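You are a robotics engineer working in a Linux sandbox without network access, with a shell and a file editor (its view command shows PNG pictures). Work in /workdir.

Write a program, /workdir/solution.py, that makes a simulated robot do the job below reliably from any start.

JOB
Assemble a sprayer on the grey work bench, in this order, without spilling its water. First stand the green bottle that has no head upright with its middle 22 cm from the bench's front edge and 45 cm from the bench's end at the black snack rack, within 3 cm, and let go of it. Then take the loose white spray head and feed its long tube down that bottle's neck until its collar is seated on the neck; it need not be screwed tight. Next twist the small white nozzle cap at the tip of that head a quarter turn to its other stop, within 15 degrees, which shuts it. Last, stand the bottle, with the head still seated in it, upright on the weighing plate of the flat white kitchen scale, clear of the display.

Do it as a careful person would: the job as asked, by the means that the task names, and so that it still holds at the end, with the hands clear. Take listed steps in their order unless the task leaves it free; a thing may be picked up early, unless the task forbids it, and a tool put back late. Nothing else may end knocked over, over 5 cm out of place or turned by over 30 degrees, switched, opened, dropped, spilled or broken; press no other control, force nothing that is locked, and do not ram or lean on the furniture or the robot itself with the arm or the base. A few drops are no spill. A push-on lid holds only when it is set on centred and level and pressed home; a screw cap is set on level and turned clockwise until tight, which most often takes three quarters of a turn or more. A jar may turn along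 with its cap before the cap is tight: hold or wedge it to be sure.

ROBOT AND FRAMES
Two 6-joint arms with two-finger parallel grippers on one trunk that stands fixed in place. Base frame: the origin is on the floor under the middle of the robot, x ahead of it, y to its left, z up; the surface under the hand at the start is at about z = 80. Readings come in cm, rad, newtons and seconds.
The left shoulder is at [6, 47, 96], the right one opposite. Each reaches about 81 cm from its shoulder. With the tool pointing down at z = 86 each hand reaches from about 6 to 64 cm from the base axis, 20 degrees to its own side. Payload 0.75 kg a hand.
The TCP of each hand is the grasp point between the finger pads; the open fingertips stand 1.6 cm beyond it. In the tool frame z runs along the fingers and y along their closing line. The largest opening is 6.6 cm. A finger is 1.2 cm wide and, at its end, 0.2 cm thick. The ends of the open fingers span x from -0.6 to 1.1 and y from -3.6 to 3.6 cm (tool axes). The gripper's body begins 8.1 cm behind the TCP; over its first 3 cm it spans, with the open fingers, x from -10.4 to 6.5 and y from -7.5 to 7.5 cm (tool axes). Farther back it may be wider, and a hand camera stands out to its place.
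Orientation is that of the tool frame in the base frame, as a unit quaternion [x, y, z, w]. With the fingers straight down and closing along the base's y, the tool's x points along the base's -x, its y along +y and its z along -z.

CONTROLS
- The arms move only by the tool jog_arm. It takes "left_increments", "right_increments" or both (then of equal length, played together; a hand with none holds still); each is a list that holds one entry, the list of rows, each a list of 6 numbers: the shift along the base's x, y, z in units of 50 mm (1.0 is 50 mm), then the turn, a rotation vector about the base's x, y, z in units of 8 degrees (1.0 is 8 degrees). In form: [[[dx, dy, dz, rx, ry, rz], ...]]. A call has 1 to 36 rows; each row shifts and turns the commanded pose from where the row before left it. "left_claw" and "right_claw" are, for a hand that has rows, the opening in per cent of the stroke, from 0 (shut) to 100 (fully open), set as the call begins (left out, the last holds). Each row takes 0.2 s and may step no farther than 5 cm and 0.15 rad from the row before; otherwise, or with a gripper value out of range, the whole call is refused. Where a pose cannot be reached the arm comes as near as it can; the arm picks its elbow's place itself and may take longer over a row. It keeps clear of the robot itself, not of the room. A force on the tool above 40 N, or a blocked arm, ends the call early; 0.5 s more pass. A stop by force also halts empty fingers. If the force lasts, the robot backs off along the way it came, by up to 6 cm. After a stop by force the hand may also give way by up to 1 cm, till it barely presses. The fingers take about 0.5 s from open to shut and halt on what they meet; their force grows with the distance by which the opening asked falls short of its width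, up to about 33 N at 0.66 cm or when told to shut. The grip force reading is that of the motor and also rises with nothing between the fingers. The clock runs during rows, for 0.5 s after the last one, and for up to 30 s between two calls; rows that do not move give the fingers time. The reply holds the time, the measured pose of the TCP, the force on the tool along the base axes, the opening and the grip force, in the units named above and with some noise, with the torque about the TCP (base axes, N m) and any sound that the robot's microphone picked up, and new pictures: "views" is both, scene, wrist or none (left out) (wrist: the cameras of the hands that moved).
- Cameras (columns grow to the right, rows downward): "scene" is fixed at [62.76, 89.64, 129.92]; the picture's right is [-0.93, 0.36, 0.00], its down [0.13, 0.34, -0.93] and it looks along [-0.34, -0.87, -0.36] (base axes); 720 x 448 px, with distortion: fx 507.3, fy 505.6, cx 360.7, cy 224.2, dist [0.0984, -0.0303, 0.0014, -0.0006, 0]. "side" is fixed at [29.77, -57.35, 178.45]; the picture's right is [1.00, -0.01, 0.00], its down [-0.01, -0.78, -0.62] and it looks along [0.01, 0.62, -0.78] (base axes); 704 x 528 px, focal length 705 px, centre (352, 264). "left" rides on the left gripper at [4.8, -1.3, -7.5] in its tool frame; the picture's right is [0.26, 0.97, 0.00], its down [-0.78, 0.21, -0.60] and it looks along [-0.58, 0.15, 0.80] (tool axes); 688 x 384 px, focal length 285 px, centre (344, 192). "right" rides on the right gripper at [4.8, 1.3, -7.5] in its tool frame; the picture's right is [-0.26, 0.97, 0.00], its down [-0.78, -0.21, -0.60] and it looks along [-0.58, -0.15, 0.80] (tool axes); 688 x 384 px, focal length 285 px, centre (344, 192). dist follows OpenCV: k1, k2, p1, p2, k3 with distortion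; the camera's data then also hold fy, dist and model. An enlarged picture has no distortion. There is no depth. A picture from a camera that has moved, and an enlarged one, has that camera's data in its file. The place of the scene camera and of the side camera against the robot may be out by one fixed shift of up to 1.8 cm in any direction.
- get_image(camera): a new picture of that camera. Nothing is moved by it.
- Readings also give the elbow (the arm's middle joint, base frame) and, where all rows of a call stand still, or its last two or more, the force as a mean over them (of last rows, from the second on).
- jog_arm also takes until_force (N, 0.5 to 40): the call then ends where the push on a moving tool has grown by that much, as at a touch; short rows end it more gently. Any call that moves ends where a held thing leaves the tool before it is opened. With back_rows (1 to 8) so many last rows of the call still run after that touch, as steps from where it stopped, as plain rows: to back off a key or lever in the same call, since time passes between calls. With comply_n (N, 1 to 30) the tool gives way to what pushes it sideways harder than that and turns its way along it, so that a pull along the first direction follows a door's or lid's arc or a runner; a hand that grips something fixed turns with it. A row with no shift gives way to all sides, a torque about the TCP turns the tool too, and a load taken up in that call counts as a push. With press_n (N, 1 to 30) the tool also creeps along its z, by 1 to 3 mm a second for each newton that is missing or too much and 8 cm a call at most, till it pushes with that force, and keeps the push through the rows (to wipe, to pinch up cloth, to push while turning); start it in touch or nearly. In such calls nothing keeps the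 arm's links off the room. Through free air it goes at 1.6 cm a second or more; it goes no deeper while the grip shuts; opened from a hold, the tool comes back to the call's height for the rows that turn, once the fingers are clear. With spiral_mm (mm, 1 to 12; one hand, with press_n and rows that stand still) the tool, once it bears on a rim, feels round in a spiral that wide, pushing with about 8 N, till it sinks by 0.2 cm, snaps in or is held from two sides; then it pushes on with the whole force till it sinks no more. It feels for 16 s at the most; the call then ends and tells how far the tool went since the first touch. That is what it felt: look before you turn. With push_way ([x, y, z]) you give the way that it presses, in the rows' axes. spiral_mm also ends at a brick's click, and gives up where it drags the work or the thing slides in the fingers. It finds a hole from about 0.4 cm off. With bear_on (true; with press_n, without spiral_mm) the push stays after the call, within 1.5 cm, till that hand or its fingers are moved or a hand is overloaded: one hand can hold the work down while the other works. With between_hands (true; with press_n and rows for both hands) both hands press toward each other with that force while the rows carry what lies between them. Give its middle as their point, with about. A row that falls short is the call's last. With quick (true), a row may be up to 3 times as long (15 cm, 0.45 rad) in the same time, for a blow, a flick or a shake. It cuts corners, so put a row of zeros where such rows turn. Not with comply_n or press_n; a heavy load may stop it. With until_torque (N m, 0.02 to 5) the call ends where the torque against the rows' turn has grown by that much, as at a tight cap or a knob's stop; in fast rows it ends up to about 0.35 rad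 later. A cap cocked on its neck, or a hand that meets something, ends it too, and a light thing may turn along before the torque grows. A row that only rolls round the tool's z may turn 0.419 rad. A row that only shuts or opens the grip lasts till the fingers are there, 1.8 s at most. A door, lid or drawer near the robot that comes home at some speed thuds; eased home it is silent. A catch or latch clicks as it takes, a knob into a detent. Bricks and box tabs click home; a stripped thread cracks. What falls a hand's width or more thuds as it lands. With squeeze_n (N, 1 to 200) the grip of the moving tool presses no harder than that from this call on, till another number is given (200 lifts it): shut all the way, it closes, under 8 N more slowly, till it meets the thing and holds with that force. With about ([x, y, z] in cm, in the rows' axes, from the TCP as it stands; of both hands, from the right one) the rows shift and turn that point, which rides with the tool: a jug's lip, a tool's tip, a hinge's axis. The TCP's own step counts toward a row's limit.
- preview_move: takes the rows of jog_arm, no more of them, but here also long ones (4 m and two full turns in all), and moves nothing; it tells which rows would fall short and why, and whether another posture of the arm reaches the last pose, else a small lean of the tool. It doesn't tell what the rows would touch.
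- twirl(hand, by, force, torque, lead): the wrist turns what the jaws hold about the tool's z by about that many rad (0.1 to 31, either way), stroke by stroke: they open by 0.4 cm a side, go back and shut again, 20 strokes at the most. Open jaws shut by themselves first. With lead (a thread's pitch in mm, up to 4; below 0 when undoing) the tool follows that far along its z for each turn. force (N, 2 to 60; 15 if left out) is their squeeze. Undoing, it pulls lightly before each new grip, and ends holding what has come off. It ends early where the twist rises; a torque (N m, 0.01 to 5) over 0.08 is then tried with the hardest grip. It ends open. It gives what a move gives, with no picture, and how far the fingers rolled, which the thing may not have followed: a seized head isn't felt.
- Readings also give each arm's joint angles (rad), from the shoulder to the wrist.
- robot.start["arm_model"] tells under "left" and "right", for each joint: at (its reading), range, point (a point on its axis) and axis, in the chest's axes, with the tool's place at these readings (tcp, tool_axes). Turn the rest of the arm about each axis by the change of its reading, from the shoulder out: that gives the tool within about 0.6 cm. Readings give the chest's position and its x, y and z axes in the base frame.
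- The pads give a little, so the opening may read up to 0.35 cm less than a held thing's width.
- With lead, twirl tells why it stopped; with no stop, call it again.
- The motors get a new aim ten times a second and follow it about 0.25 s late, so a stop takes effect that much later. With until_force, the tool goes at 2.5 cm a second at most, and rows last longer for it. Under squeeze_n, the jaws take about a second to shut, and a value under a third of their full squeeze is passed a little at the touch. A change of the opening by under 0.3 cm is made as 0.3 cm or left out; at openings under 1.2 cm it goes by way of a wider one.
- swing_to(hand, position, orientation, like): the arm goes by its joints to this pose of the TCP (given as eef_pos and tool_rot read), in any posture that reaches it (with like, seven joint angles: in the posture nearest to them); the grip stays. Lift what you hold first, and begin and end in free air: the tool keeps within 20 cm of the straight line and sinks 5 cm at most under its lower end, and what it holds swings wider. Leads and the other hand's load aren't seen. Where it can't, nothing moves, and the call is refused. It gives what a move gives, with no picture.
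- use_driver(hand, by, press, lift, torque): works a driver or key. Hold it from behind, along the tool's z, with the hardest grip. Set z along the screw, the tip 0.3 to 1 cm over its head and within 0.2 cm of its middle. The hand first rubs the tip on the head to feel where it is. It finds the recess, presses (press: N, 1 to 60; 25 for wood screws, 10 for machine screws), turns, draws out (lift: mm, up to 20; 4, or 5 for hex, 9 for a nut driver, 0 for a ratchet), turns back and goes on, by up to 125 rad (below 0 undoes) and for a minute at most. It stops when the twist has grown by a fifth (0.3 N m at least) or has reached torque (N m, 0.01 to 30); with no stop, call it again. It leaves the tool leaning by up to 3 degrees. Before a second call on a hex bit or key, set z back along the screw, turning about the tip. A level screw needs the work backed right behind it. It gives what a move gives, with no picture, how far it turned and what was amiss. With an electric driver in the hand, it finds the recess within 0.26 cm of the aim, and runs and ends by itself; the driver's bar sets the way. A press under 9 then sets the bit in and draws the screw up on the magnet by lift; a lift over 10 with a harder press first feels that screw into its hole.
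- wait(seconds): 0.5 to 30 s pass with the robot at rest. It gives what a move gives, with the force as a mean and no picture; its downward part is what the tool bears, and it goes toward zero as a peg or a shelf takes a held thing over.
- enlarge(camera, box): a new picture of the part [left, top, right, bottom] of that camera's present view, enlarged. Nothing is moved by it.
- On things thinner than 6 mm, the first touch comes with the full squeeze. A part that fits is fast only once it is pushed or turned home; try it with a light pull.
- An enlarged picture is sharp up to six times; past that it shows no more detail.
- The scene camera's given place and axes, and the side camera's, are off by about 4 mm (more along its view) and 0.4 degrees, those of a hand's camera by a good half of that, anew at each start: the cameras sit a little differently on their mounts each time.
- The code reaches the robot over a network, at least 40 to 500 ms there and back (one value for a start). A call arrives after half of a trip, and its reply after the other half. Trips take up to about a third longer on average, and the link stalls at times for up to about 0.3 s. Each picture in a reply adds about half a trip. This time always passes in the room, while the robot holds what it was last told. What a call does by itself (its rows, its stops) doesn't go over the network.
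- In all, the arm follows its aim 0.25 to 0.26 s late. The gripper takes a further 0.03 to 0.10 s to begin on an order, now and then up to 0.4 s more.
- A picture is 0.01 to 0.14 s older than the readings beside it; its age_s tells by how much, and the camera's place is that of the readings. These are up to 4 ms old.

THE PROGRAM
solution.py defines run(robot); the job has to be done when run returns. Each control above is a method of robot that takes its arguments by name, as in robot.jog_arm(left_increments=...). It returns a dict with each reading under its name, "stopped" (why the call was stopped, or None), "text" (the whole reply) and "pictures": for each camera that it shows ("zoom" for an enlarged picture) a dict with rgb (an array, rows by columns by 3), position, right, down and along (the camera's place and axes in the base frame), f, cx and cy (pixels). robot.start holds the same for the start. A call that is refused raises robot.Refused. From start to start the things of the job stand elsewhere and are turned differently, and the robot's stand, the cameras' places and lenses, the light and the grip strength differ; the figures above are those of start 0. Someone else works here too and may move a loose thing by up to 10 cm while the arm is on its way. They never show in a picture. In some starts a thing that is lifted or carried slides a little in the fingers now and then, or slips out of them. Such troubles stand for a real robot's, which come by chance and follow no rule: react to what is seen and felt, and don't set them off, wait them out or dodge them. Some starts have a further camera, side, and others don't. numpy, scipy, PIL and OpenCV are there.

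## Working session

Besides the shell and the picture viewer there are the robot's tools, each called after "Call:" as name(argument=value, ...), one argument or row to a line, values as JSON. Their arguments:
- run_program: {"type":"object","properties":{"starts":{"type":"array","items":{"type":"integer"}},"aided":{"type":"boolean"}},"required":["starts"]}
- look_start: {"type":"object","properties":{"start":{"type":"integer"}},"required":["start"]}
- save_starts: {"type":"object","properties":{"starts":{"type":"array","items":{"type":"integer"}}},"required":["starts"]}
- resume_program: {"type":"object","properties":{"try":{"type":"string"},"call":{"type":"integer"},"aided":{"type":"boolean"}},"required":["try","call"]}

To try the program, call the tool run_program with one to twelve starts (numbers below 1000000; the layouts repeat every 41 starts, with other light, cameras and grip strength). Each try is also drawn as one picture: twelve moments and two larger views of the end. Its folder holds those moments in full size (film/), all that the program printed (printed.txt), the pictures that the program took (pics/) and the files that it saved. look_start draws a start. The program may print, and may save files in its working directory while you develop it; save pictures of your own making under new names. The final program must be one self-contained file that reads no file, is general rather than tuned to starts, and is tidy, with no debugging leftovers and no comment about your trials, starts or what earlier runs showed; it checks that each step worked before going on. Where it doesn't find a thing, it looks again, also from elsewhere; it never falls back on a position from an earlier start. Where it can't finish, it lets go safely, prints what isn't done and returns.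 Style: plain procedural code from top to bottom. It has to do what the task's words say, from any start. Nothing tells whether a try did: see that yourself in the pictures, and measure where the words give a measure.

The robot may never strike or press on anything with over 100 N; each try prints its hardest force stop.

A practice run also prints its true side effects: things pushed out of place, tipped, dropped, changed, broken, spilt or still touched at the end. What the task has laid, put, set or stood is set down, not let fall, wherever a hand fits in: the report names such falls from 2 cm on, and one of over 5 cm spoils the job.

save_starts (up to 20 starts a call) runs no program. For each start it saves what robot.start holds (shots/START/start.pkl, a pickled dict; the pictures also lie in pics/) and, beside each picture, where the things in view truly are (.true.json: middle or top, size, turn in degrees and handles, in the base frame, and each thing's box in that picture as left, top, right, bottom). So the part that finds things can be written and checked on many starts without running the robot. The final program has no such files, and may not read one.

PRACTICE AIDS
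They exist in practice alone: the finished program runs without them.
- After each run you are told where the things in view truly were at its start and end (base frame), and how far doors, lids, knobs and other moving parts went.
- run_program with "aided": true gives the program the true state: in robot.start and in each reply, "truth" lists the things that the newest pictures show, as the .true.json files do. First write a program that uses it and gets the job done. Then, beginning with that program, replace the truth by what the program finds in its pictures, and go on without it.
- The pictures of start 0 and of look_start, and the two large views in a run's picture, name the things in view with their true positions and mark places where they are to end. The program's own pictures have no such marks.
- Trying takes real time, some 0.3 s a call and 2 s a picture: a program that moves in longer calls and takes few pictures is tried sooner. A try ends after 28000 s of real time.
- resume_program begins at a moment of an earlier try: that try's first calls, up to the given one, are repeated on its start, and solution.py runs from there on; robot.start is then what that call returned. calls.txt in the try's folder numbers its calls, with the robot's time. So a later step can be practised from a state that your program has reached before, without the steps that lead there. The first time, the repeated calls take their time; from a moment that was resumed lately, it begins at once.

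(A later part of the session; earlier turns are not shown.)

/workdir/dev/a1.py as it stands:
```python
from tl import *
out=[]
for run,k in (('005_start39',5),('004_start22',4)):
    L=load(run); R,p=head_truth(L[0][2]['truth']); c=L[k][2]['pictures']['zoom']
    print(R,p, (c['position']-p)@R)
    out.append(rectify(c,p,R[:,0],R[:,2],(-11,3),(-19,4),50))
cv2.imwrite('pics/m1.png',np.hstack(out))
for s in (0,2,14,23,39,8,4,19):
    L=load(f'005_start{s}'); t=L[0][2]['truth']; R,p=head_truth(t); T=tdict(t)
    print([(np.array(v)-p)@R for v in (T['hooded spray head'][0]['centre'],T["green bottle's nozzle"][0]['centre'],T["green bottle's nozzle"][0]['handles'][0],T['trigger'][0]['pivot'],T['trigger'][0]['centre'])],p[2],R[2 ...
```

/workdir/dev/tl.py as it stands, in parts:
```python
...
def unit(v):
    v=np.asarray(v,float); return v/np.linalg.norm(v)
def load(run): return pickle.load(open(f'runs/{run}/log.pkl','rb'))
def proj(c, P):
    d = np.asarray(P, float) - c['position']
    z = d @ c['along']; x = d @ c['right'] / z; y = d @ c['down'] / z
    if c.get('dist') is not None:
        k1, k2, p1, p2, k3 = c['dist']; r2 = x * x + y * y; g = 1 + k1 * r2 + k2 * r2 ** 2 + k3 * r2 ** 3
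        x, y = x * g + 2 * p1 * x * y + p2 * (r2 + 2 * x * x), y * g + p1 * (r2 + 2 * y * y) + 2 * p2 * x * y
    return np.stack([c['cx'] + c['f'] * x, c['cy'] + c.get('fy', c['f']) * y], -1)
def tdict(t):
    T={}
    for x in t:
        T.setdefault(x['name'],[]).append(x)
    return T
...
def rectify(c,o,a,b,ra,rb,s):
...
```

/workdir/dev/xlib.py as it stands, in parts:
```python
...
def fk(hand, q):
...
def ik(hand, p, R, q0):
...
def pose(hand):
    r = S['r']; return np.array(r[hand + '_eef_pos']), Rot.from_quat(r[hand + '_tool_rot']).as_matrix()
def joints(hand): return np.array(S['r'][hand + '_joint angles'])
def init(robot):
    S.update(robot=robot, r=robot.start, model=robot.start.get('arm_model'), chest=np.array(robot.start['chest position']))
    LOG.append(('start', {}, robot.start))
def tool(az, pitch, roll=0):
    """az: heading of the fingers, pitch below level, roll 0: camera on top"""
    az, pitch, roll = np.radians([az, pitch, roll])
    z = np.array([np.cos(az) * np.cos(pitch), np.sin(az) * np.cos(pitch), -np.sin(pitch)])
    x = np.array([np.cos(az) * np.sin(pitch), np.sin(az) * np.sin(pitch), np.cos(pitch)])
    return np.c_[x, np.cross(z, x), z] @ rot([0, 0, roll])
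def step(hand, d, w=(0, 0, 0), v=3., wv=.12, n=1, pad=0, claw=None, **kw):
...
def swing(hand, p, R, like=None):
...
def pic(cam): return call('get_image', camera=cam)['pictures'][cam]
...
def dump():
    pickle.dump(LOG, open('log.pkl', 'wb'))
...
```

View /workdir/pics/m1.png

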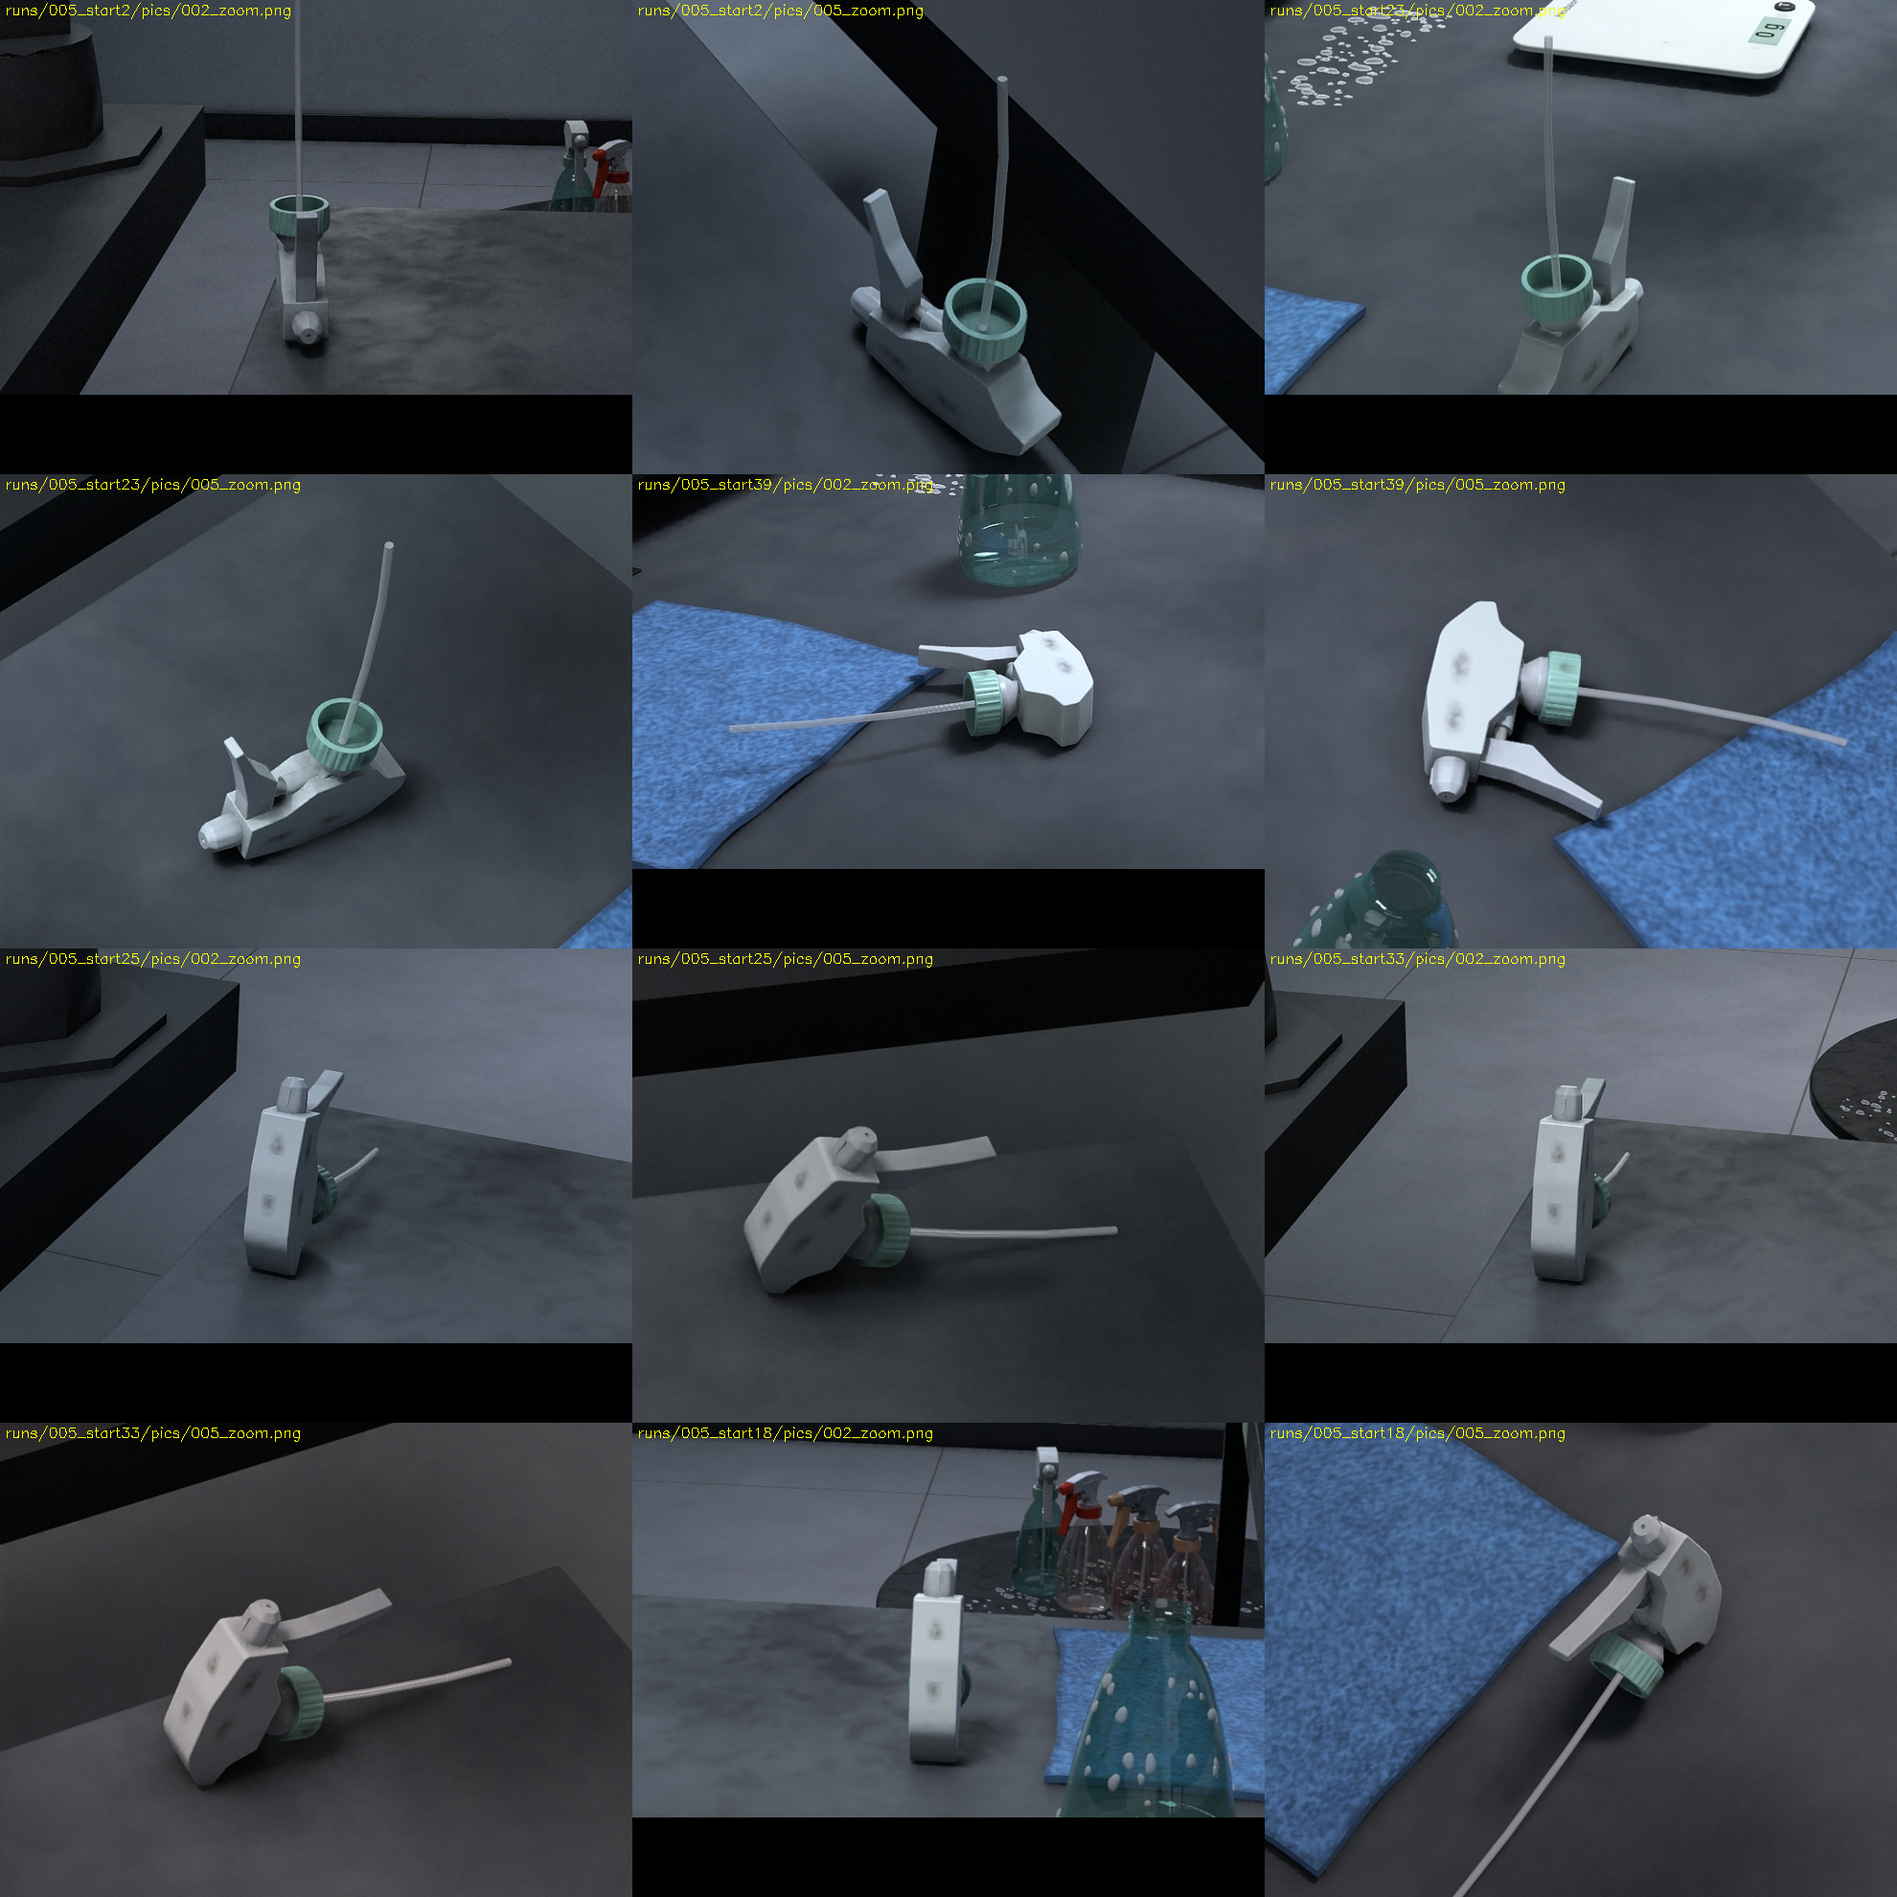

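```bash
cd /workdir; rm pics/m1.png; python3 dev/a1.py
```

```text
[[ 0.72 -0.04 -0.69]
 [-0.69 -0.06 -0.72]
 [-0.01  1.   -0.07]] [52.2 23.2 81.3] [61.67 90.15  3.06]
[[ 0.94 -0.01 -0.34]
 [-0.34 -0.07 -0.94]
 [-0.01  1.   -0.07]] [43.9 32.1 81.3] [ 73.5  114.54  56.95]
[array([-4.8 ,  0.02, -7.94]), array([0.41, 0.01, 0.01]), array([ 0.63,  0.02, -0.04]), array([-1.1 ,  0.05, -0.92]), array([-0.52,  0.06, -3.46])] 89.2 [ 0.97 -0.    0.26]
[array([-4.73,  0.09, -7.96]), array([ 0.51, -0.01,  0.08]), array([0.61, 0.01, 0.08]), array([-1.05,  0.02, -0.87]), array([-0.51,  0.03, -3.39])] 81.5 [-0.03  0.   -1.  ]
[array([-4.74, -0.03, -7.98]), array([ 0.44,  0.01, -0.07]), array([ 0.59, -0.03,  0.01]), array([-1.14, -0.07, -0.94]), array([-0.53,  0.  , -3.46])] 81.0 [-0.15  0.   -0.99]
[array([-4.71,  0.04, -7.96]), array([ 0.51, -0.01,  0.05]), array([ 0.61, -0.03,  0.05]), array([-1.04,  0.04, -0.9 ]), array([-0.49,  0.07, -3.46])] 81.9 [ 0.09 -0.   -1.  ]
[array([-4.79,  0.09, -7.91]), array([0.49, 0.01, 0.08]), array([0.63, 0.01, 0.08]), array([-1.11,  0.03, -0.88]), array([-0.5 ,  0.05, -3.42])] 81.3 [-0.01  1.   -0.07]
[array([-4.77, -0.03, -7.99]), array([0.51, 0.01, 0.02]), array([0.61, 0.01, 0.04]), array([-1.12, -0.02, -0.89]), array([-0.51,  0.02, -3.44])] 89.2 [ 0.97 -0.    0.23]
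[array([-4.79, -0.08, -8.01]), array([ 0.44, -0.  , -0.09]), array([ 0.63, -0.  , -0.04]), array([-1.1 , -0.01, -0.92]), array([-0.5 , -0.03, -3.55])] 89.2 [0.97 0.   0.26]
[array([-4.81, -0.04, -7.93]), array([0.41, 0.01, 0.01]), array([ 0.63,  0.01, -0.04]), array([-1.1 ,  0.03, -0.92]), array([-0.52, -0.01, -3.46])] 89.2 [0.97 0.   0.26]
```

View /workdir/pics/m1.png

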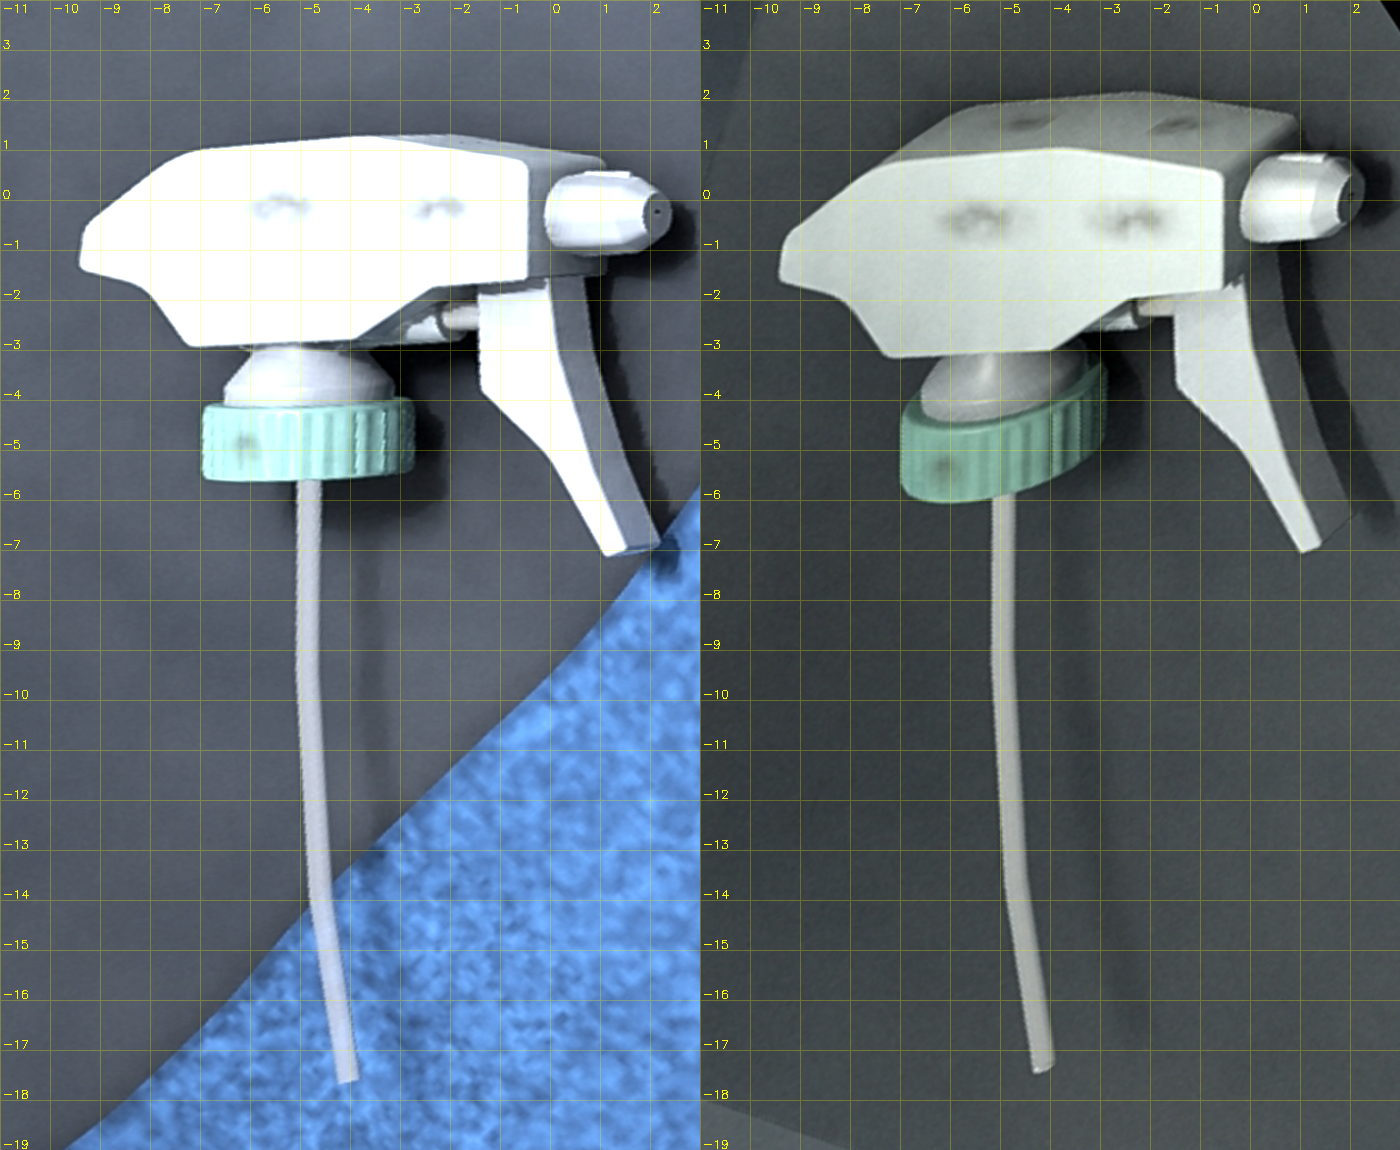

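```bash
cd /workdir; cat > dev/a2.py <<'E'
from tl import *
out=[]
for run,k in (('005_start2',1),('005_start39',1),('005_start23',1)):
    L=load(run); B=np.array(tdict(L[0][2]['truth'])['green spray bottle'][0]['centre']); B[2]=80; c=L[k][2]['pictures']['zoom']
    d=B-c['position']; print(d, np.degrees(np.arctan2(-d[2]-7,np.hypot(*d[:2]))))
    a=unit([d[1],-d[0],0])
    im=rectify(c,B,a,np.array([0,0,1.]),(-6,6),(-3,16),45)
    out.append(np.clip(im*1.5,0,255).astype(np.uint8))
cv2.imwrite('pics/m1.png',np.hstack(out))
E
python3 dev/a2.py
```

```text
[ 20.12  87.83 -37.15] 18.500723935198394
[ 50.59 -77.35 -41.6 ] 20.523779820632996
[ 51.22 -67.36 -40.83] 21.790469610640432
```

View /workdir/pics/m1.png

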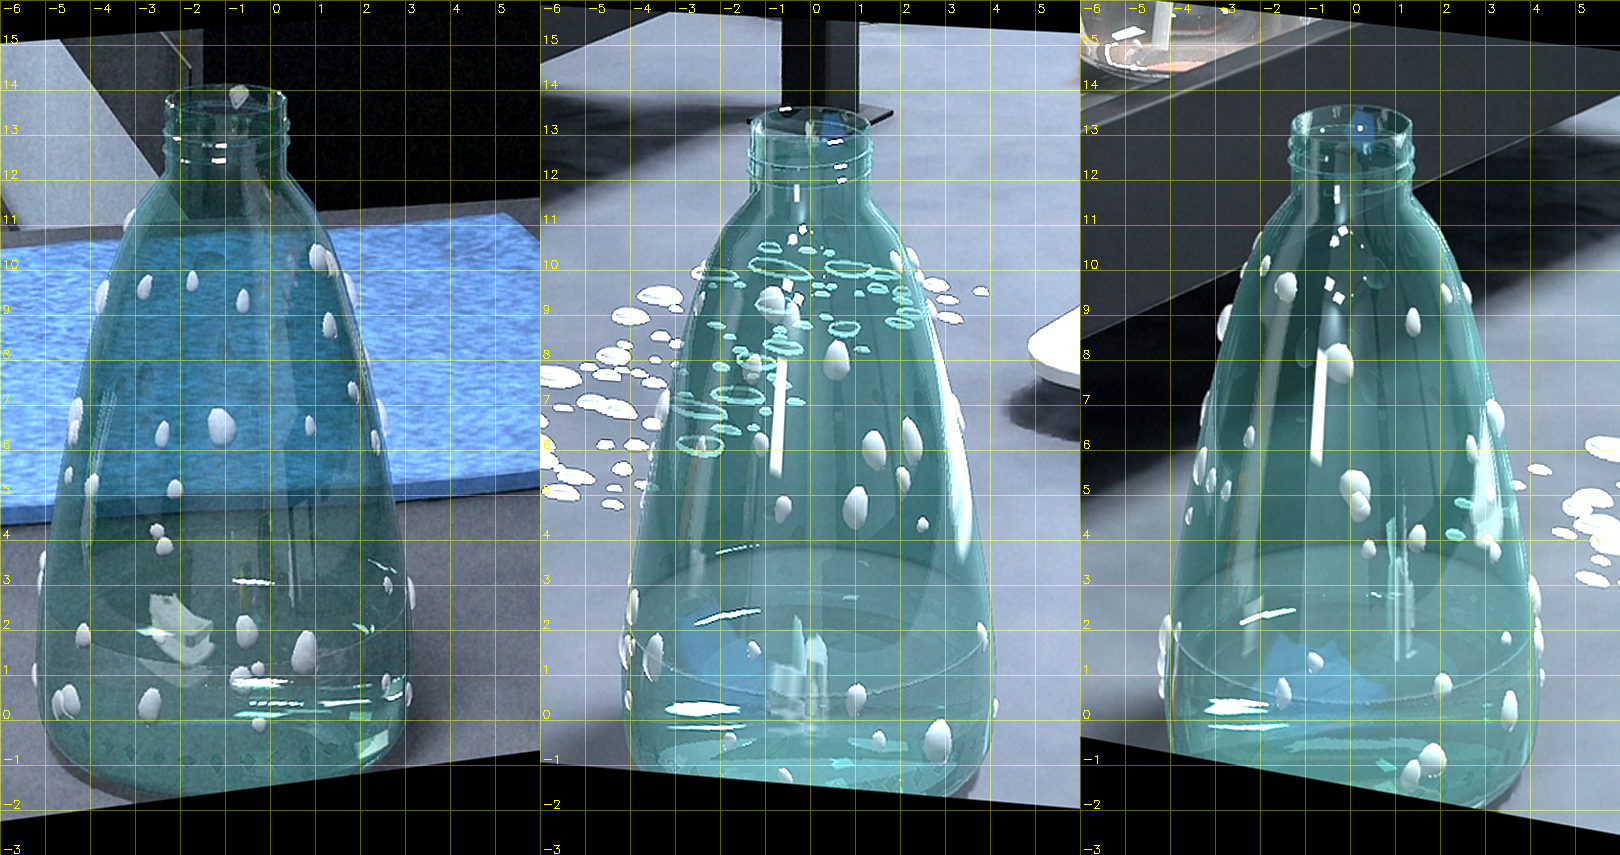

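```bash
cd /workdir; cat > dev/a3.py <<'E'
from tl import *
import json, os
from scipy.optimize import least_squares
prof=np.array([(3.7,0),(4.05,.6),(4.15,2),(3.9,4.3),(3.3,7.5),(2.6,10),(2.1,11.3),(1.35,12.5),(1.35,14.2)])
th=np.linspace(0,2*np.pi,48)
def bpts(c): return np.array([(c[0]+r*np.cos(t),c[1]+r*np.sin(t),80+z) for r,z in prof for t in th])
def cam2(c,x):
    M=Rot.from_rotvec(np.radians(x[:3])).as_matrix()
    d=dict(c); d['position']=c['position']+x[3:]
    for k in ('right','down','along'): d[k]=M@c[k]
    return d
for s in range(0,30):
    if not os.path.exists(f'shots/{s}/start.pkl'): continue
    d=pickle.load(open(f'shots/{s}/start.pkl','rb'))
    for cam in ('left','right','scene'):
        c=d['pictures'][cam]; th_=json.load(open(f'shots/{s}/pics/000_{cam}.true.json'))['things']
        obs=[]
        for t in th_:
            if 'box' not in t: continue
            b=np.array(t['box'],float)
            if t['name'] in("green bottle's nozzle",'kitchen scale tare button'): obs.append((np.array([t['centre']]),b))
            if t['name']=='green spray bottle': obs.append((bpts(t['centre']),b))
        def res(x):
            cc=cam2(c,x); r=[]
            for P,b in obs:
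                u=proj(cc,P); r+=list((u.min(0)+u.max(0))/2-(b[:2]+b[2:])/2)
            return np.r_[r,x[3:]/.5,x[:3]/4]
        if len(obs)>=2:
            r=least_squares(res,np.zeros(6)); 
            if cam!='scene': print(s,cam,len(obs),r.x,res(np.zeros(6))[:-6].round(),r.fun[:-6].round(1))
E
python3 dev/a3.py
```

```text
0 left 2 [ 1.04 -2.17  1.37  0.13  0.01 -0.09] [ 7. 13.  3. 12.] [ 0.1 -0.  -0.1  0. ]
2 left 2 [-0.9  -1.66 -0.18  0.1  -0.03 -0.06] [-6.  8. -8.  9.] [ 0.  -0.1 -0.1  0.1]
2 right 3 [-0.47  1.13  2.71 -0.14 -0.03  0.57] [  9.  -8.   5. -20.  -2.   3.] [-0.   0.   0.2 -0.1 -0.3  0.1]
3 left 2 [-2.25  1.13 -0.47 -0.22 -0.01  0.13] [ -9.  -7.  -9. -11.] [-0.1  0.1  0.1 -0.1]
3 right 2 [ 1.92  2.13 -0.7  -0.17  0.03  0.14] [  2. -10.   3. -17.] [ 0.1  0.1 -0.1 -0.1]
6 left 2 [-0.96 -2.45  3.55 -0.12  0.08  0.09] [ 8. 18.  7.  9.] [-0.2  0.1  0.2 -0.1]
7 left 2 [-3.35 -1.29  1.48 -0.34  0.06  0.14] [ -8.   9. -12.  -1.] [-0.2  0.2  0.2 -0.3]
8 left 2 [ 3.48 -0.59 -3.68 -0.03  0.05  0.09] [-4. -1. -1.  9.] [-0.2 -0.1  0.2  0.1]
9 left 2 [-1.88  1.78 -0.64 -0.17 -0.03  0.11] [ -8. -11.  -6. -14.] [-0.1  0.1  0.1 -0.1]
10 left 2 [ 1.57  0.91 -0.89 -0.16  0.08  0.12] [ 4. -5.  9. -1.] [-0.1  0.1  0.1 -0.1]
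10 right 2 [ 3.01 -2.58  1.57 -1.94 -0.4   2.19] [31. 15.  9.  3.] [ 1.7  0.9 -1.9 -0.8]
11 left 2 [-2.75  1.32  0.59 -0.31 -0.04  0.21] [ -6.  -7.  -9. -17.] [-0.2  0.1  0.1 -0.1]
12 left 2 [-1.16 -0.37  5.68  0.04 -0.02 -0.06] [21. 10. 13. -0.] [ 0.1  0.1 -0.1 -0.1]
13 left 2 [ 0.74 -1.34  0.48  0.32 -0.08 -0.09] [ 3.  9.  1. 11.] [ 0.1 -0.1 -0.1  0.2]
13 right 2 [-0.56 -1.04  3.23 -1.99 -0.78  1.38] [19. -0. -6.  2.] [ 1.4  0.7 -1.8 -0.9]
14 left 2 [-0.1   1.1  -2.76 -0.43  0.05  0.24] [-11.  -8.  -5.  -6.] [-0.4  0.4  0.5 -0.5]
15 left 2 [-0.19  0.7   0.63  0.17 -0.11 -0.22] [ 2. -4.  2.  1.] [-0.2 -0.2  0.   0.1]
15 right 2 [ 1.35 -0.13  2.12 -0.33 -0.07  0.27] [17. -2.  9. -1.] [ 0.2  0.1 -0.3 -0.2]
16 left 3 [ 1.86 -1.09  0.99  0.07  0.1  -0.02] [11.  8.  9.  8. 23. 11.] [ 0.4 -0.1 -0.2  0.1 -0.1 -0. ]
16 right 2 [ 1.96 -0.63  3.03 -1.15 -0.09  1.21] [28. -1. 12.  0.] [ 1.5  0.2 -1.8 -0.3]
17 left 2 [-1.5   0.34 -0.14 -0.08 -0.02  0.07] [-7. -2. -7. -6.] [-0.  0.  0. -0.]
18 left 2 [ 2.25  1.1  -2.97 -0.08  0.04  0.09] [-1. -7.  0.  1.] [-0.2 -0.1  0.2  0.1]
19 left 2 [ 0.38 -3.72 -1.43 -0.45  0.2   0.65] [-8. 18. -2. 23.] [-0.4  0.3  0.3 -0.2]
20 left 3 [-1.22  3.72 -2.09  0.16  0.96  0.74] [ -2. -18.   0. -12. -22. -31.] [ 1.3 -0.5 -0.1  0.9 -0.5 -0.1]
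21 left 2 [-1.6   0.58 -2.86 -0.15  0.01  0.11] [-17.  -6. -14.  -4.] [-0.2  0.   0.2 -0.1]
22 left 3 [-0.99 -0.67 -1.61 -0.29 -0.16 -0.23] [-11.   0. -10.  -0. -18. -10.] [-0.1  0.6 -0.2 -0.6  0.2 -0.2]
22 right 3 [-3.51 -5.66 -0.41 -1.48  1.66 -1.01] [  9.  17. -25.  22.  -3.  16.] [ 7.  -1.9 -2.1  3.  -2.6 -3.1]
23 left 3 [-4.55  0.7   2.35 -0.46  0.    0.27] [ -4.  -3. -15. -14. -50.   3.] [-0.2  0.4  0.3 -0.4 -0.   0. ]
23 right 3 [-0.9  -3.3  -0.12 -2.66  0.31 -0.91] [11.  3. -7.  0. -8. -7.] [ 8.5 -1.6 -2.7  4.  -4.1 -5.2]
24 left 2 [-3.24  0.44 -3.04 -0.29  0.02  0.36] [-26.  -8. -18.  -7.] [-0.3  0.1  0.2 -0.1]
24 right 2 [ 3.91 -0.66 -2.24 -0.44  0.19  0.89] [ 15.   8.  15. -13.] [ 0.6  0.3 -0.5 -0.2]
25 left 2 [ 0.35 -0.13 -0.49 -0.06  0.03  0.06] [-1. -0.  1.  2.] [-0.  0.  0. -0.]
26 left 3 [ 0.44 -0.01 -4.33  0.1   0.07  0.18] [-15.  -2. -11.   7. -19. -23.] [ 0.1 -0.3  0.1  0.3 -0.1  0. ]
27 left 2 [-0.57 -1.84 -0.75 -0.2   0.08  0.16] [-7.  9. -5.  8.] [-0.3  0.1  0.3 -0.1]
28 left 2 [ 2.31 -0.04 -0.45  0.09 -0.   -0.01] [6. 0. 7. 3.] [ 0.1 -0.1 -0.1  0.1]
28 right 2 [ 0.67 -2.81 -6.36  0.77  0.2  -0.57] [-27.  35. -11.  11.] [-0.6  0.   1.   0. ]
29 left 2 [ 2.22 -1.21  1.5  -0.    0.07  0.05] [14.  9. 12.  9.] [ 0.  0.  0. -0.]
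```

```bash
cd /workdir; cat > dev/e3.py <<'E'
def run(robot):
    init(robot)
    try: body(robot)
    finally: dump()
def body(robot):
    rng = np.random.default_rng(0)
    np.set_printoptions(precision=1)
    D = []
    for hand, p, R in (('left', [42, 14, 104], tool(-42, 25)), ('left', [40, 36, 102], tool(-20, 90, 90)), ('right', [45, 0, 104], tool(50, 25))):
        p = np.array(p, float)
        if hand == 'right': swing('left', [30, 40, 115], tool(0, 90, 180))
        swing(hand, p, R)
        qc, e = ik(hand, p, R, joints(hand))
        print(hand, qc, (qc - joints(hand)) * 1000)
        for i in range(16):
            sc = (.05, .01, .004, .004)[i % 4]
            q2 = qc + rng.normal(size=7) * sc; q2[2] = 0
            p2, R2 = fk(hand, q2)
            q0 = joints(hand)
            r = step(hand, p2 - p, Rot.from_matrix(R2 @ R.T).as_rotvec(), v=1.5, pad=2)
            pr, Rr = pose(hand); qr, _ = ik(hand, pr, Rr, joints(hand))
            k = [0, 1, 3, 4, 5, 6]
            print('dcmd', ((q2 - qc) * 1000)[k], 'moved', ((joints(hand) - q0) * 1000)[k], 'lag', ((q2 - qr) * 1000)[k], 'm', ((qr - joints(hand)) * 1000)[k])
            p, R, qc = p2, R2, q2
            if i % 4 == 0: pic(hand)
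E
cat dev/xlib.py dev/e3.py > solution.py
```

```text
(no output)
```

Call:
run_program(
  starts=[3],
)

```text
start 3: the program ran to its end; ended at 81 s after 64 calls; force stops 0; side effects: none; picture: runs/006_start3/film.png
truly, at the start (base frame, cm): green spray bottle middle [61.0, 10.2, 87.1], turned -44.0 degrees; strip for the arms' bases top [40.0, -24.0, 80.0], turned -90.0 degrees; hooded spray head middle [31.3, 35.2, 82.5], turned -93.0 degrees; green bottle's nozzle middle [31.0, 28.9, 89.6], turned to 90.0 degrees (shut 0.0, open 90.0); kitchen scale pan top [42.6, -17.0, 81.8], turned -90.0 degrees; trigger middle [31.2, 32.0, 87.8], turned to -0.0 degrees (shut 0.0, open 20.0); kitchen scale tare button middle [32.2, -22.5, 81.9], slid to -0.0 (shut 0.0, open 0.2); kitchen scale middle [40.8, -17.0, 80.9], turned -90.0 degrees
truly, at the end (base frame, cm): green spray bottle middle [61.0, 10.2, 87.1], turned -44.0 degrees; strip for the arms' bases top [40.0, -24.0, 80.0], turned -90.0 degrees; hooded spray head middle [31.3, 35.2, 82.5], turned -93.0 degrees; green bottle's nozzle middle [31.0, 28.9, 89.6], turned to 90.0 degrees (shut 0.0, open 90.0); kitchen scale pan top [42.6, -17.0, 81.8], turned -90.0 degrees; trigger middle [31.2, 32.0, 87.8], turned to -0.0 degrees (shut 0.0, open 20.0); kitchen scale middle [40.8, -17.0, 80.9], turned -90.0 degrees; kitchen scale tare button middle [32.2, -22.5, 81.9], slid to -0.0 (shut 0.0, open 0.2)
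truly, parts that move: green bottle's nozzle turns from 0 (shut) to 90 (open) degrees: 90 at the start, 90 to 90 on the way, 90 at the end; trigger turns from 0 (shut) to 20 (open) degrees: -0 at the start, -0 to -0 on the way, -0 at the end; kitchen scale tare button slides from 0 (shut) to 2 (open) mm: -0 at the start, -0 to -0 on the way, -0 at the end; top black drawer unit drawer slides from 0 (shut) to 485 (open) mm: 0 at the start, 0 to 0 on the way, 0 at the end
2  -8.2  31.   -4.3 -35. ] m [  1.3   0.9   0.9 -44.1  -0.4  42.7]
dcmd [-14.7  12.  -12.6 -11.8 -17.7  -9.6] moved [-13.  16. -12. -40. -10.  16.] lag [ -4.7  -7.   -9.2  41.3 -12.2 -44.6] m [  0.4  -0.2   1.3 -26.3  -0.2  26.7]
dcmd [-12.4  -4.6  -1.4   3.4  -2.    7. ] moved [-13.   0.   0.  17. -14. -11.] lag [ -3.1 -11.5 -10.8  38.9   1.7 -37.6] m [ -0.6  -0.3   1.6 -37.5  -2.1  37.7]
dcmd [ 0.8 -1.5 -1.3 -4.9  0.8 -0.2] moved [ 0.  0.  0. -3.  0.  0.] lag [ -2.6 -13.  -10.4  36.   -1.8 -37.7] m [ -0.3  -0.2  -0.1 -36.5   2.2  37.7]
dcmd [ 53.3 -46.1  42.6 -33.4   8.2 -41.5] moved [ 48. -14.  28. -67.  16.  -9.] lag [   1.3  -44.7    1.4  132.2   -5.5 -133.5] m [  1.1  -0.6   2.6 -99.   -1.9 100.8]
dcmd [ 23.5  -7.  -10.7  -3.5  -0.1   7.7] moved [ 23.  -7.   0. -21.  -2.  25.] lag [   1.1  -44.6   -8.9  123.4   -5.7 -124.9] m [  1.8  -0.8   2.3 -72.7   0.2  75. ]
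dcmd [-2.4 -0.7 -3.3 11.   4.2 -3.1] moved [ 0.  0.  0. 13.  0. -5.] lag [ -1.  -44.6 -11.9  75.1  -2.3 -74.7] m [  1.4  -1.5   2.  -26.3   1.   26.7]
dcmd [-5.3 -3.9  0.1 -3.  -5.1  5.7] moved [ -2.  -3.   0.  17.  -2. -14.] lag [ -4.  -46.3 -11.3  70.1  -5.3 -69. ] m [  1.   -0.8   1.5 -41.3   0.8  40.7]
dcmd [  22.6  -18.7  -26.5 -146.8    5.8  -53.5] moved [  16.  -18.  -26. -190.    2.   -7.] lag [   3.3  -48.5  -11.7  120.5    3.1 -122.6] m [  0.4   0.7   1.4 -48.5  -3.8  47.7]
dcmd [-10.   -6.4 -11.7 -14.3   6.4   7.5] moved [ -3.  -7.  -7. -11.   0.   1.] lag [  -3.1  -46.2  -14.9  114.3    5.2 -115. ] m [ -0.3  -1.   -0.1 -45.6   0.5  46.7]
dcmd [-3.8  2.2  1.2 -5.   3.3  4.8] moved [ -6.   0.   0. -40.   2.  37.] lag [  -2.7  -44.5  -12.5  119.6    6.6 -117.8] m [  1.5  -0.4  -1.2 -16.    0.5  17.2]
dcmd [ 2.5  2.2  1.  -0.1 -0.6 -2.5] moved [ 0.  0. -2. 11.  1. -7.] lag [   0.1  -42.3  -11.2  114.2    3.8 -117.5] m [  1.2  -0.4   0.5 -21.7   1.7  21.4]
dcmd [  2.8  20.6 -23.2  61.5 -55.3  51.5] moved [  0.   0. -15.  33. -45.  72.] lag [  2.9 -21.1 -20.5  67.8  -2.4 -61.2] m [  1.2  -1.    1.7  53.2  -2.4 -55.3]
dcmd [ 1.8 -8.  -9.2  6.8  3.5 -5.6] moved [  2.   0. -14.  10.   0.  -7.] lag [   4.2  -29.8  -14.   104.    -0.7 -100.1] m [ -0.4  -0.3  -0.1  13.7  -0.6 -15. ]
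dcmd [-4.4  1.2 -0.5  1.7 -1.5  0.3] moved [ 0.  0. -2. -7.  0.  7.] lag [ -0.5 -28.8 -12.7  70.8  -3.6 -66.5] m [ -0.   -0.2   0.2  55.6   0.8 -55.3]
dcmd [-1.2  1.2  2.6 -0.9  1.4 -1.4] moved [  0.   0.   2. -26.   0.  26.] lag [  -1.4  -27.4  -11.   132.    -0.4 -130.9] m [ -0.3  -0.3  -1.   19.5  -1.  -18.3]
```

```bash
cd /workdir; cut -c1-200 runs/006_start3/printed.txt | head -36; python3 - <<'E'
import pickle
L=pickle.load(open('runs/006_start3/log.pkl','rb'))
print(L[3][2]['text'])
E
```

```text
left [ 0.7 -0.1  0.   2.1  0.3 -0.   2.9] [ -2.1 -32.4   0.    4.6 -53.9  -9.8  52.4]
dcmd [  6.3  -6.6   5.2 -26.8  18.1  65.2] moved [ 2. -5.  7. 15. 10. 21.] lag [   1.   -34.1    3.8 -217.7   -0.8  215.5] m [   1.2    0.1   -0.9  122.    -1.  -118.9]
dcmd [  9.5  -7.   -6.2   0.4 -23.3  -2.2] moved [  7.  -9.   0. -31.  -7.  30.] lag [  4.5 -33.6  -3.4 -37.  -16.9  37. ] m [  0.2   1.6   0.1 -27.3  -1.1  27.4]
dcmd [-5.  -2.9 -1.3  1.6  4.2 -0.5] moved [  0.  -2.   0. -21.   0.  19.] lag [ -1.2 -33.8  -5.6 -30.2 -12.4  33.5] m [  0.8   0.8   1.  -11.5  -1.4  11.4]
dcmd [ 5.5 -2.7  3.6  0.4 -3.  -3.7] moved [  4.  -3.   0.   5. -10.  -4.] lag [  0.4 -32.7  -1.8 -72.   -3.9  69.4] m [  0.7  -0.    0.8  25.7  -2.9 -24.2]
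dcmd [-22.9  11.  -10.5  -8.   27.   10.7] moved [-19.   0.   0.  19.  19. -15.] lag [ -3.8 -22.2 -12.2 -97.7   3.4  96.2] m [  1.1   0.5   0.8  24.5  -2.1 -25.3]
dcmd [  3.6  -6.5   7.8  14.9 -12.6  15.1] moved [ 0.  0.  0. 20.  3.  8.] lag [  0.5 -28.9  -3.8 -60.3 -12.8  60.3] m [  0.3   0.7   0.2 -18.   -1.5  17.8]
dcmd [ 5.4  3.1 -1.3  5.8  7.8  7.2] moved [  3.   0.   0.  24.   2. -14.] lag [  1.9 -25.5  -6.1 -85.5  -5.   87.6] m [  1.3   0.5   1.2 -11.   -3.5  11.6]
dcmd [ 5.3  1.4 -0.   2.6 -5.2  1.6] moved [  7.   0.   0.  16. -12.  -8.] lag [   0.6  -23.4   -6.8 -113.4    1.9  113.4] m [ 0.8 -0.3  1.9  3.6 -3.5 -4.6]
dcmd [ 21.5  34.8 -33.1 -21.8 -58.5  87. ] moved [  21.   12.  -28. -105.  -49.  171.] lag [  0.2  -1.9 -11.3 -42.7  -8.3  40.9] m [  1.8   1.    1.3  16.   -2.8 -16. ]
dcmd [ -5.    3.3  15.8  13.2   6.3 -22. ] moved [ -2.   4.   4. -33.  -4.  21.] lag [ -2.8   0.1  -1.4  15.1   1.6 -13.6] m [ 1.8 -1.7  3.2  4.4 -2.4 -4.7]
dcmd [ 0.2  2.7 -2.5  7.3 -5.3 -2.6] moved [  0.   3.   0.  26.   0. -20.] lag [ -1.1  -2.   -2.4  12.1  -4.1 -12.1] m [  0.3   0.2   1.8 -11.3  -2.   11.2]
dcmd [ 3.7  0.2  0.8 -2.5 -1.5 -4.4] moved [  0.   0.   0.  14.  -1. -19.] lag [  2.1  -1.7  -0.8 -29.6  -5.9  26.4] m [  0.9   0.1   0.9  13.9  -0.7 -12.6]
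dcmd [-63.9  31.5  64.7 -37.7  84.5 -14.4] moved [-56.  31.  66.   0.  73. -52.] lag [  -6.3   -1.9   -2.3 -105.9    8.2  101.3] m [  1.3   0.8   1.1  52.4  -3.3 -49.9]
dcmd [15.7 -4.3  2.5 10.3  1.6 -5.9] moved [  9.   0.   4.  17.   2. -14.] lag [  0.5  -5.9  -3.  -71.2   5.2  69.1] m [ 1.3  0.5  0.4 11.1 -0.7 -9.5]
dcmd [-5.4 -5.6  4.  -0.7 -4.3  3.5] moved [ 0.  0.  0. -1.  3.  2.] lag [ -4.4 -11.4   1.2  39.2  -3.6 -37.3] m [  0.8   0.4   0.1 -99.    0.8  98.3]
dcmd [-5.1 -2.9 -9.   1.5 -2.3  0.4] moved [-5.  0.  0. -4. -1.  5.] lag [ -3.8 -14.3  -8.1 -44.8  -2.4  46.2] m [ 0.1  0.4  0.4 -9.5 -1.8 10.3]
left [0.3 0.  0.  1.7 0.  1.4 1.5] [ -5.2  -4.    0.  -14.5   0.8   5.   -9.3]
dcmd [ -3.8  10.1 -37.9  71.   36.3  42.2] moved [ -7.  12. -42.  70.  40.  24.] lag [ -1.5  -4.6 -12.2   1.1   1.7   8.6] m [-0.5 -1.2  1.8  0.8 -0.5  0.2]
dcmd [ 11.6   7.9   0.8 -14.3  -1.4  -7.7] moved [  7.   2.   0. -12.  -1.   2.] lag [ 3.4  0.  -9.9  0.8  0.3 -1.8] m [-0.7  0.   0.3 -1.2  0.6  0.9]
dcmd [-5.7  1.  -4.1 -4.2  1.1  1.4] moved [-2.  0.  0.  0.  0. -3.] lag [ -0.8   0.8 -14.7  -3.3   2.1   2.8] m [-0.2  0.3  1.  -1.2 -0.2  0.8]
dcmd [ 5.3 -0.1  5.6  4.6 -9.5  4.9] moved [ 0.  4.  0.  0. -2.  0.] lag [  4.2  -2.  -10.5   1.2  -3.2   7.7] m [ 0.1 -1.   2.4 -1.2 -2.3  0.8]
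dcmd [ 17.   21.2  19.1  16.  -17.9 -95.1] moved [ 17.  21.   9.  14. -21. -86.] lag [ 4.3 -2.2  1.8  1.1 -2.9 -1.3] m [-0.1 -0.6  0.2  0.9  0.4  0.7]
dcmd [-1.1 -8.  -2.9  0.8 -8.5 -5.1] moved [ 0.  0.  0.  1. -4. -7.] lag [ 1.1 -9.1 -3.1  1.2 -6.3  1.8] m [ 2.  -1.7  2.2  0.7 -0.6 -0.5]
dcmd [-0.  -5.9 -0.4 -4.7 -9.6  2.1] moved [  0.   0.   0.  -1. -15.   0.] lag [  2.  -16.1  -2.6  -1.6   1.    5.1] m [ 1.1 -0.7  1.3 -0.3 -2.5 -1.7]
dcmd [-1.2 -2.1  7.3 -0.2  0.3 -5.9] moved [0. 0. 3. 0. 0. 0.] lag [ -0.1 -18.2   2.2  -0.9  -0.6  -1.8] m [ 2.  -0.8  0.7 -1.2 -0.6 -0.7]
dcmd [82.4 45.9  2.4 45.8 18.5 30.7] moved [82. 28.  4. 40. 14. 26.] lag [ 1.9 -0.4  0.3  3.1  3.5  4.2] m [ 0.4 -0.7  1.1  0.7 -0.2 -2.1]
dcmd [ -1.5 -14.7 -19.3  -2.4  -2.  -10.4] moved [ 0.  0. -4.  0.  0. -7.] lag [ -0.2 -14.3 -16.7   1.7   3.6  -0.9] m [ 1.  -1.4  2.7 -0.4 -2.3 -0.5]
dcmd [ 2.5 -0.8  2.1 -1.9  5.6  1.4] moved [0. 0. 0. 0. 0. 0.] lag [  2.2 -15.1 -14.6  -0.2   9.2   0.5] m [ 1.  -1.4  2.7 -0.4 -2.3 -0.5]
dcmd [-1.9 -7.8  4.3 -0.2 -1.1  6.6] moved [ 0.  0.  0. -2.  3.  9.] lag [  0.7 -24.3  -9.4   1.3   2.9  -2. ] m [ 0.6 -0.1  1.8 -0.  -0.2 -0.4]
dcmd [-64.1 -29.3  29.3 -33.2 -30.7 -80.3] moved [-57. -23.  25. -31. -30. -77.] lag [ -5.1 -30.   -3.7  -0.3   2.3  -5.1] m [-0.7 -0.6  0.5 -0.7 -0.2 -0.5]
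dcmd [  7.3   8.1   1.6 -12.9  -4.7  13.8] moved [ 0.  0.  0. -9. -5.  0.] lag [  1.7 -21.1  -3.   -4.1   2.4   6.8] m [-0.2 -1.5  1.4 -0.7 -0.   1.3]
dcmd [ 0.5  9.2  2.3 -0.8  2.3 -0. ] moved [ 0.  0.  2. -5.  0.  7.] lag [  1.  -13.   -1.7   0.4   3.7   0.2] m [ 1.  -0.3  0.4 -1.   0.9  0.9]
dcmd [-2.2 -3.5 -0.3 -8.1 -2.6  2.7] moved [ 2.  0.  0. -9.  2.  0.] lag [ -0.8 -16.5  -2.1  -0.7  -1.    3.8] m [-1.5 -0.3  0.5  1.   1.   0. ]
right [ 0.9  0.3  0.   1.6 -0.1  0.1 -3. ] [ -1.6 -45.2   0.    3.3 -38.5  -9.5  33.7]
dcmd [-25.   68.   -7.6 -23.6 -50.2 -35. ] moved [-24.  26.   3. -49. -55.  -9.] lag [ -3.8  -4.2  -8.2  31.   -4.3 -35. ] m [  1.3   0.9   0.9 -44.1  -0.4  42.7]
taken
```

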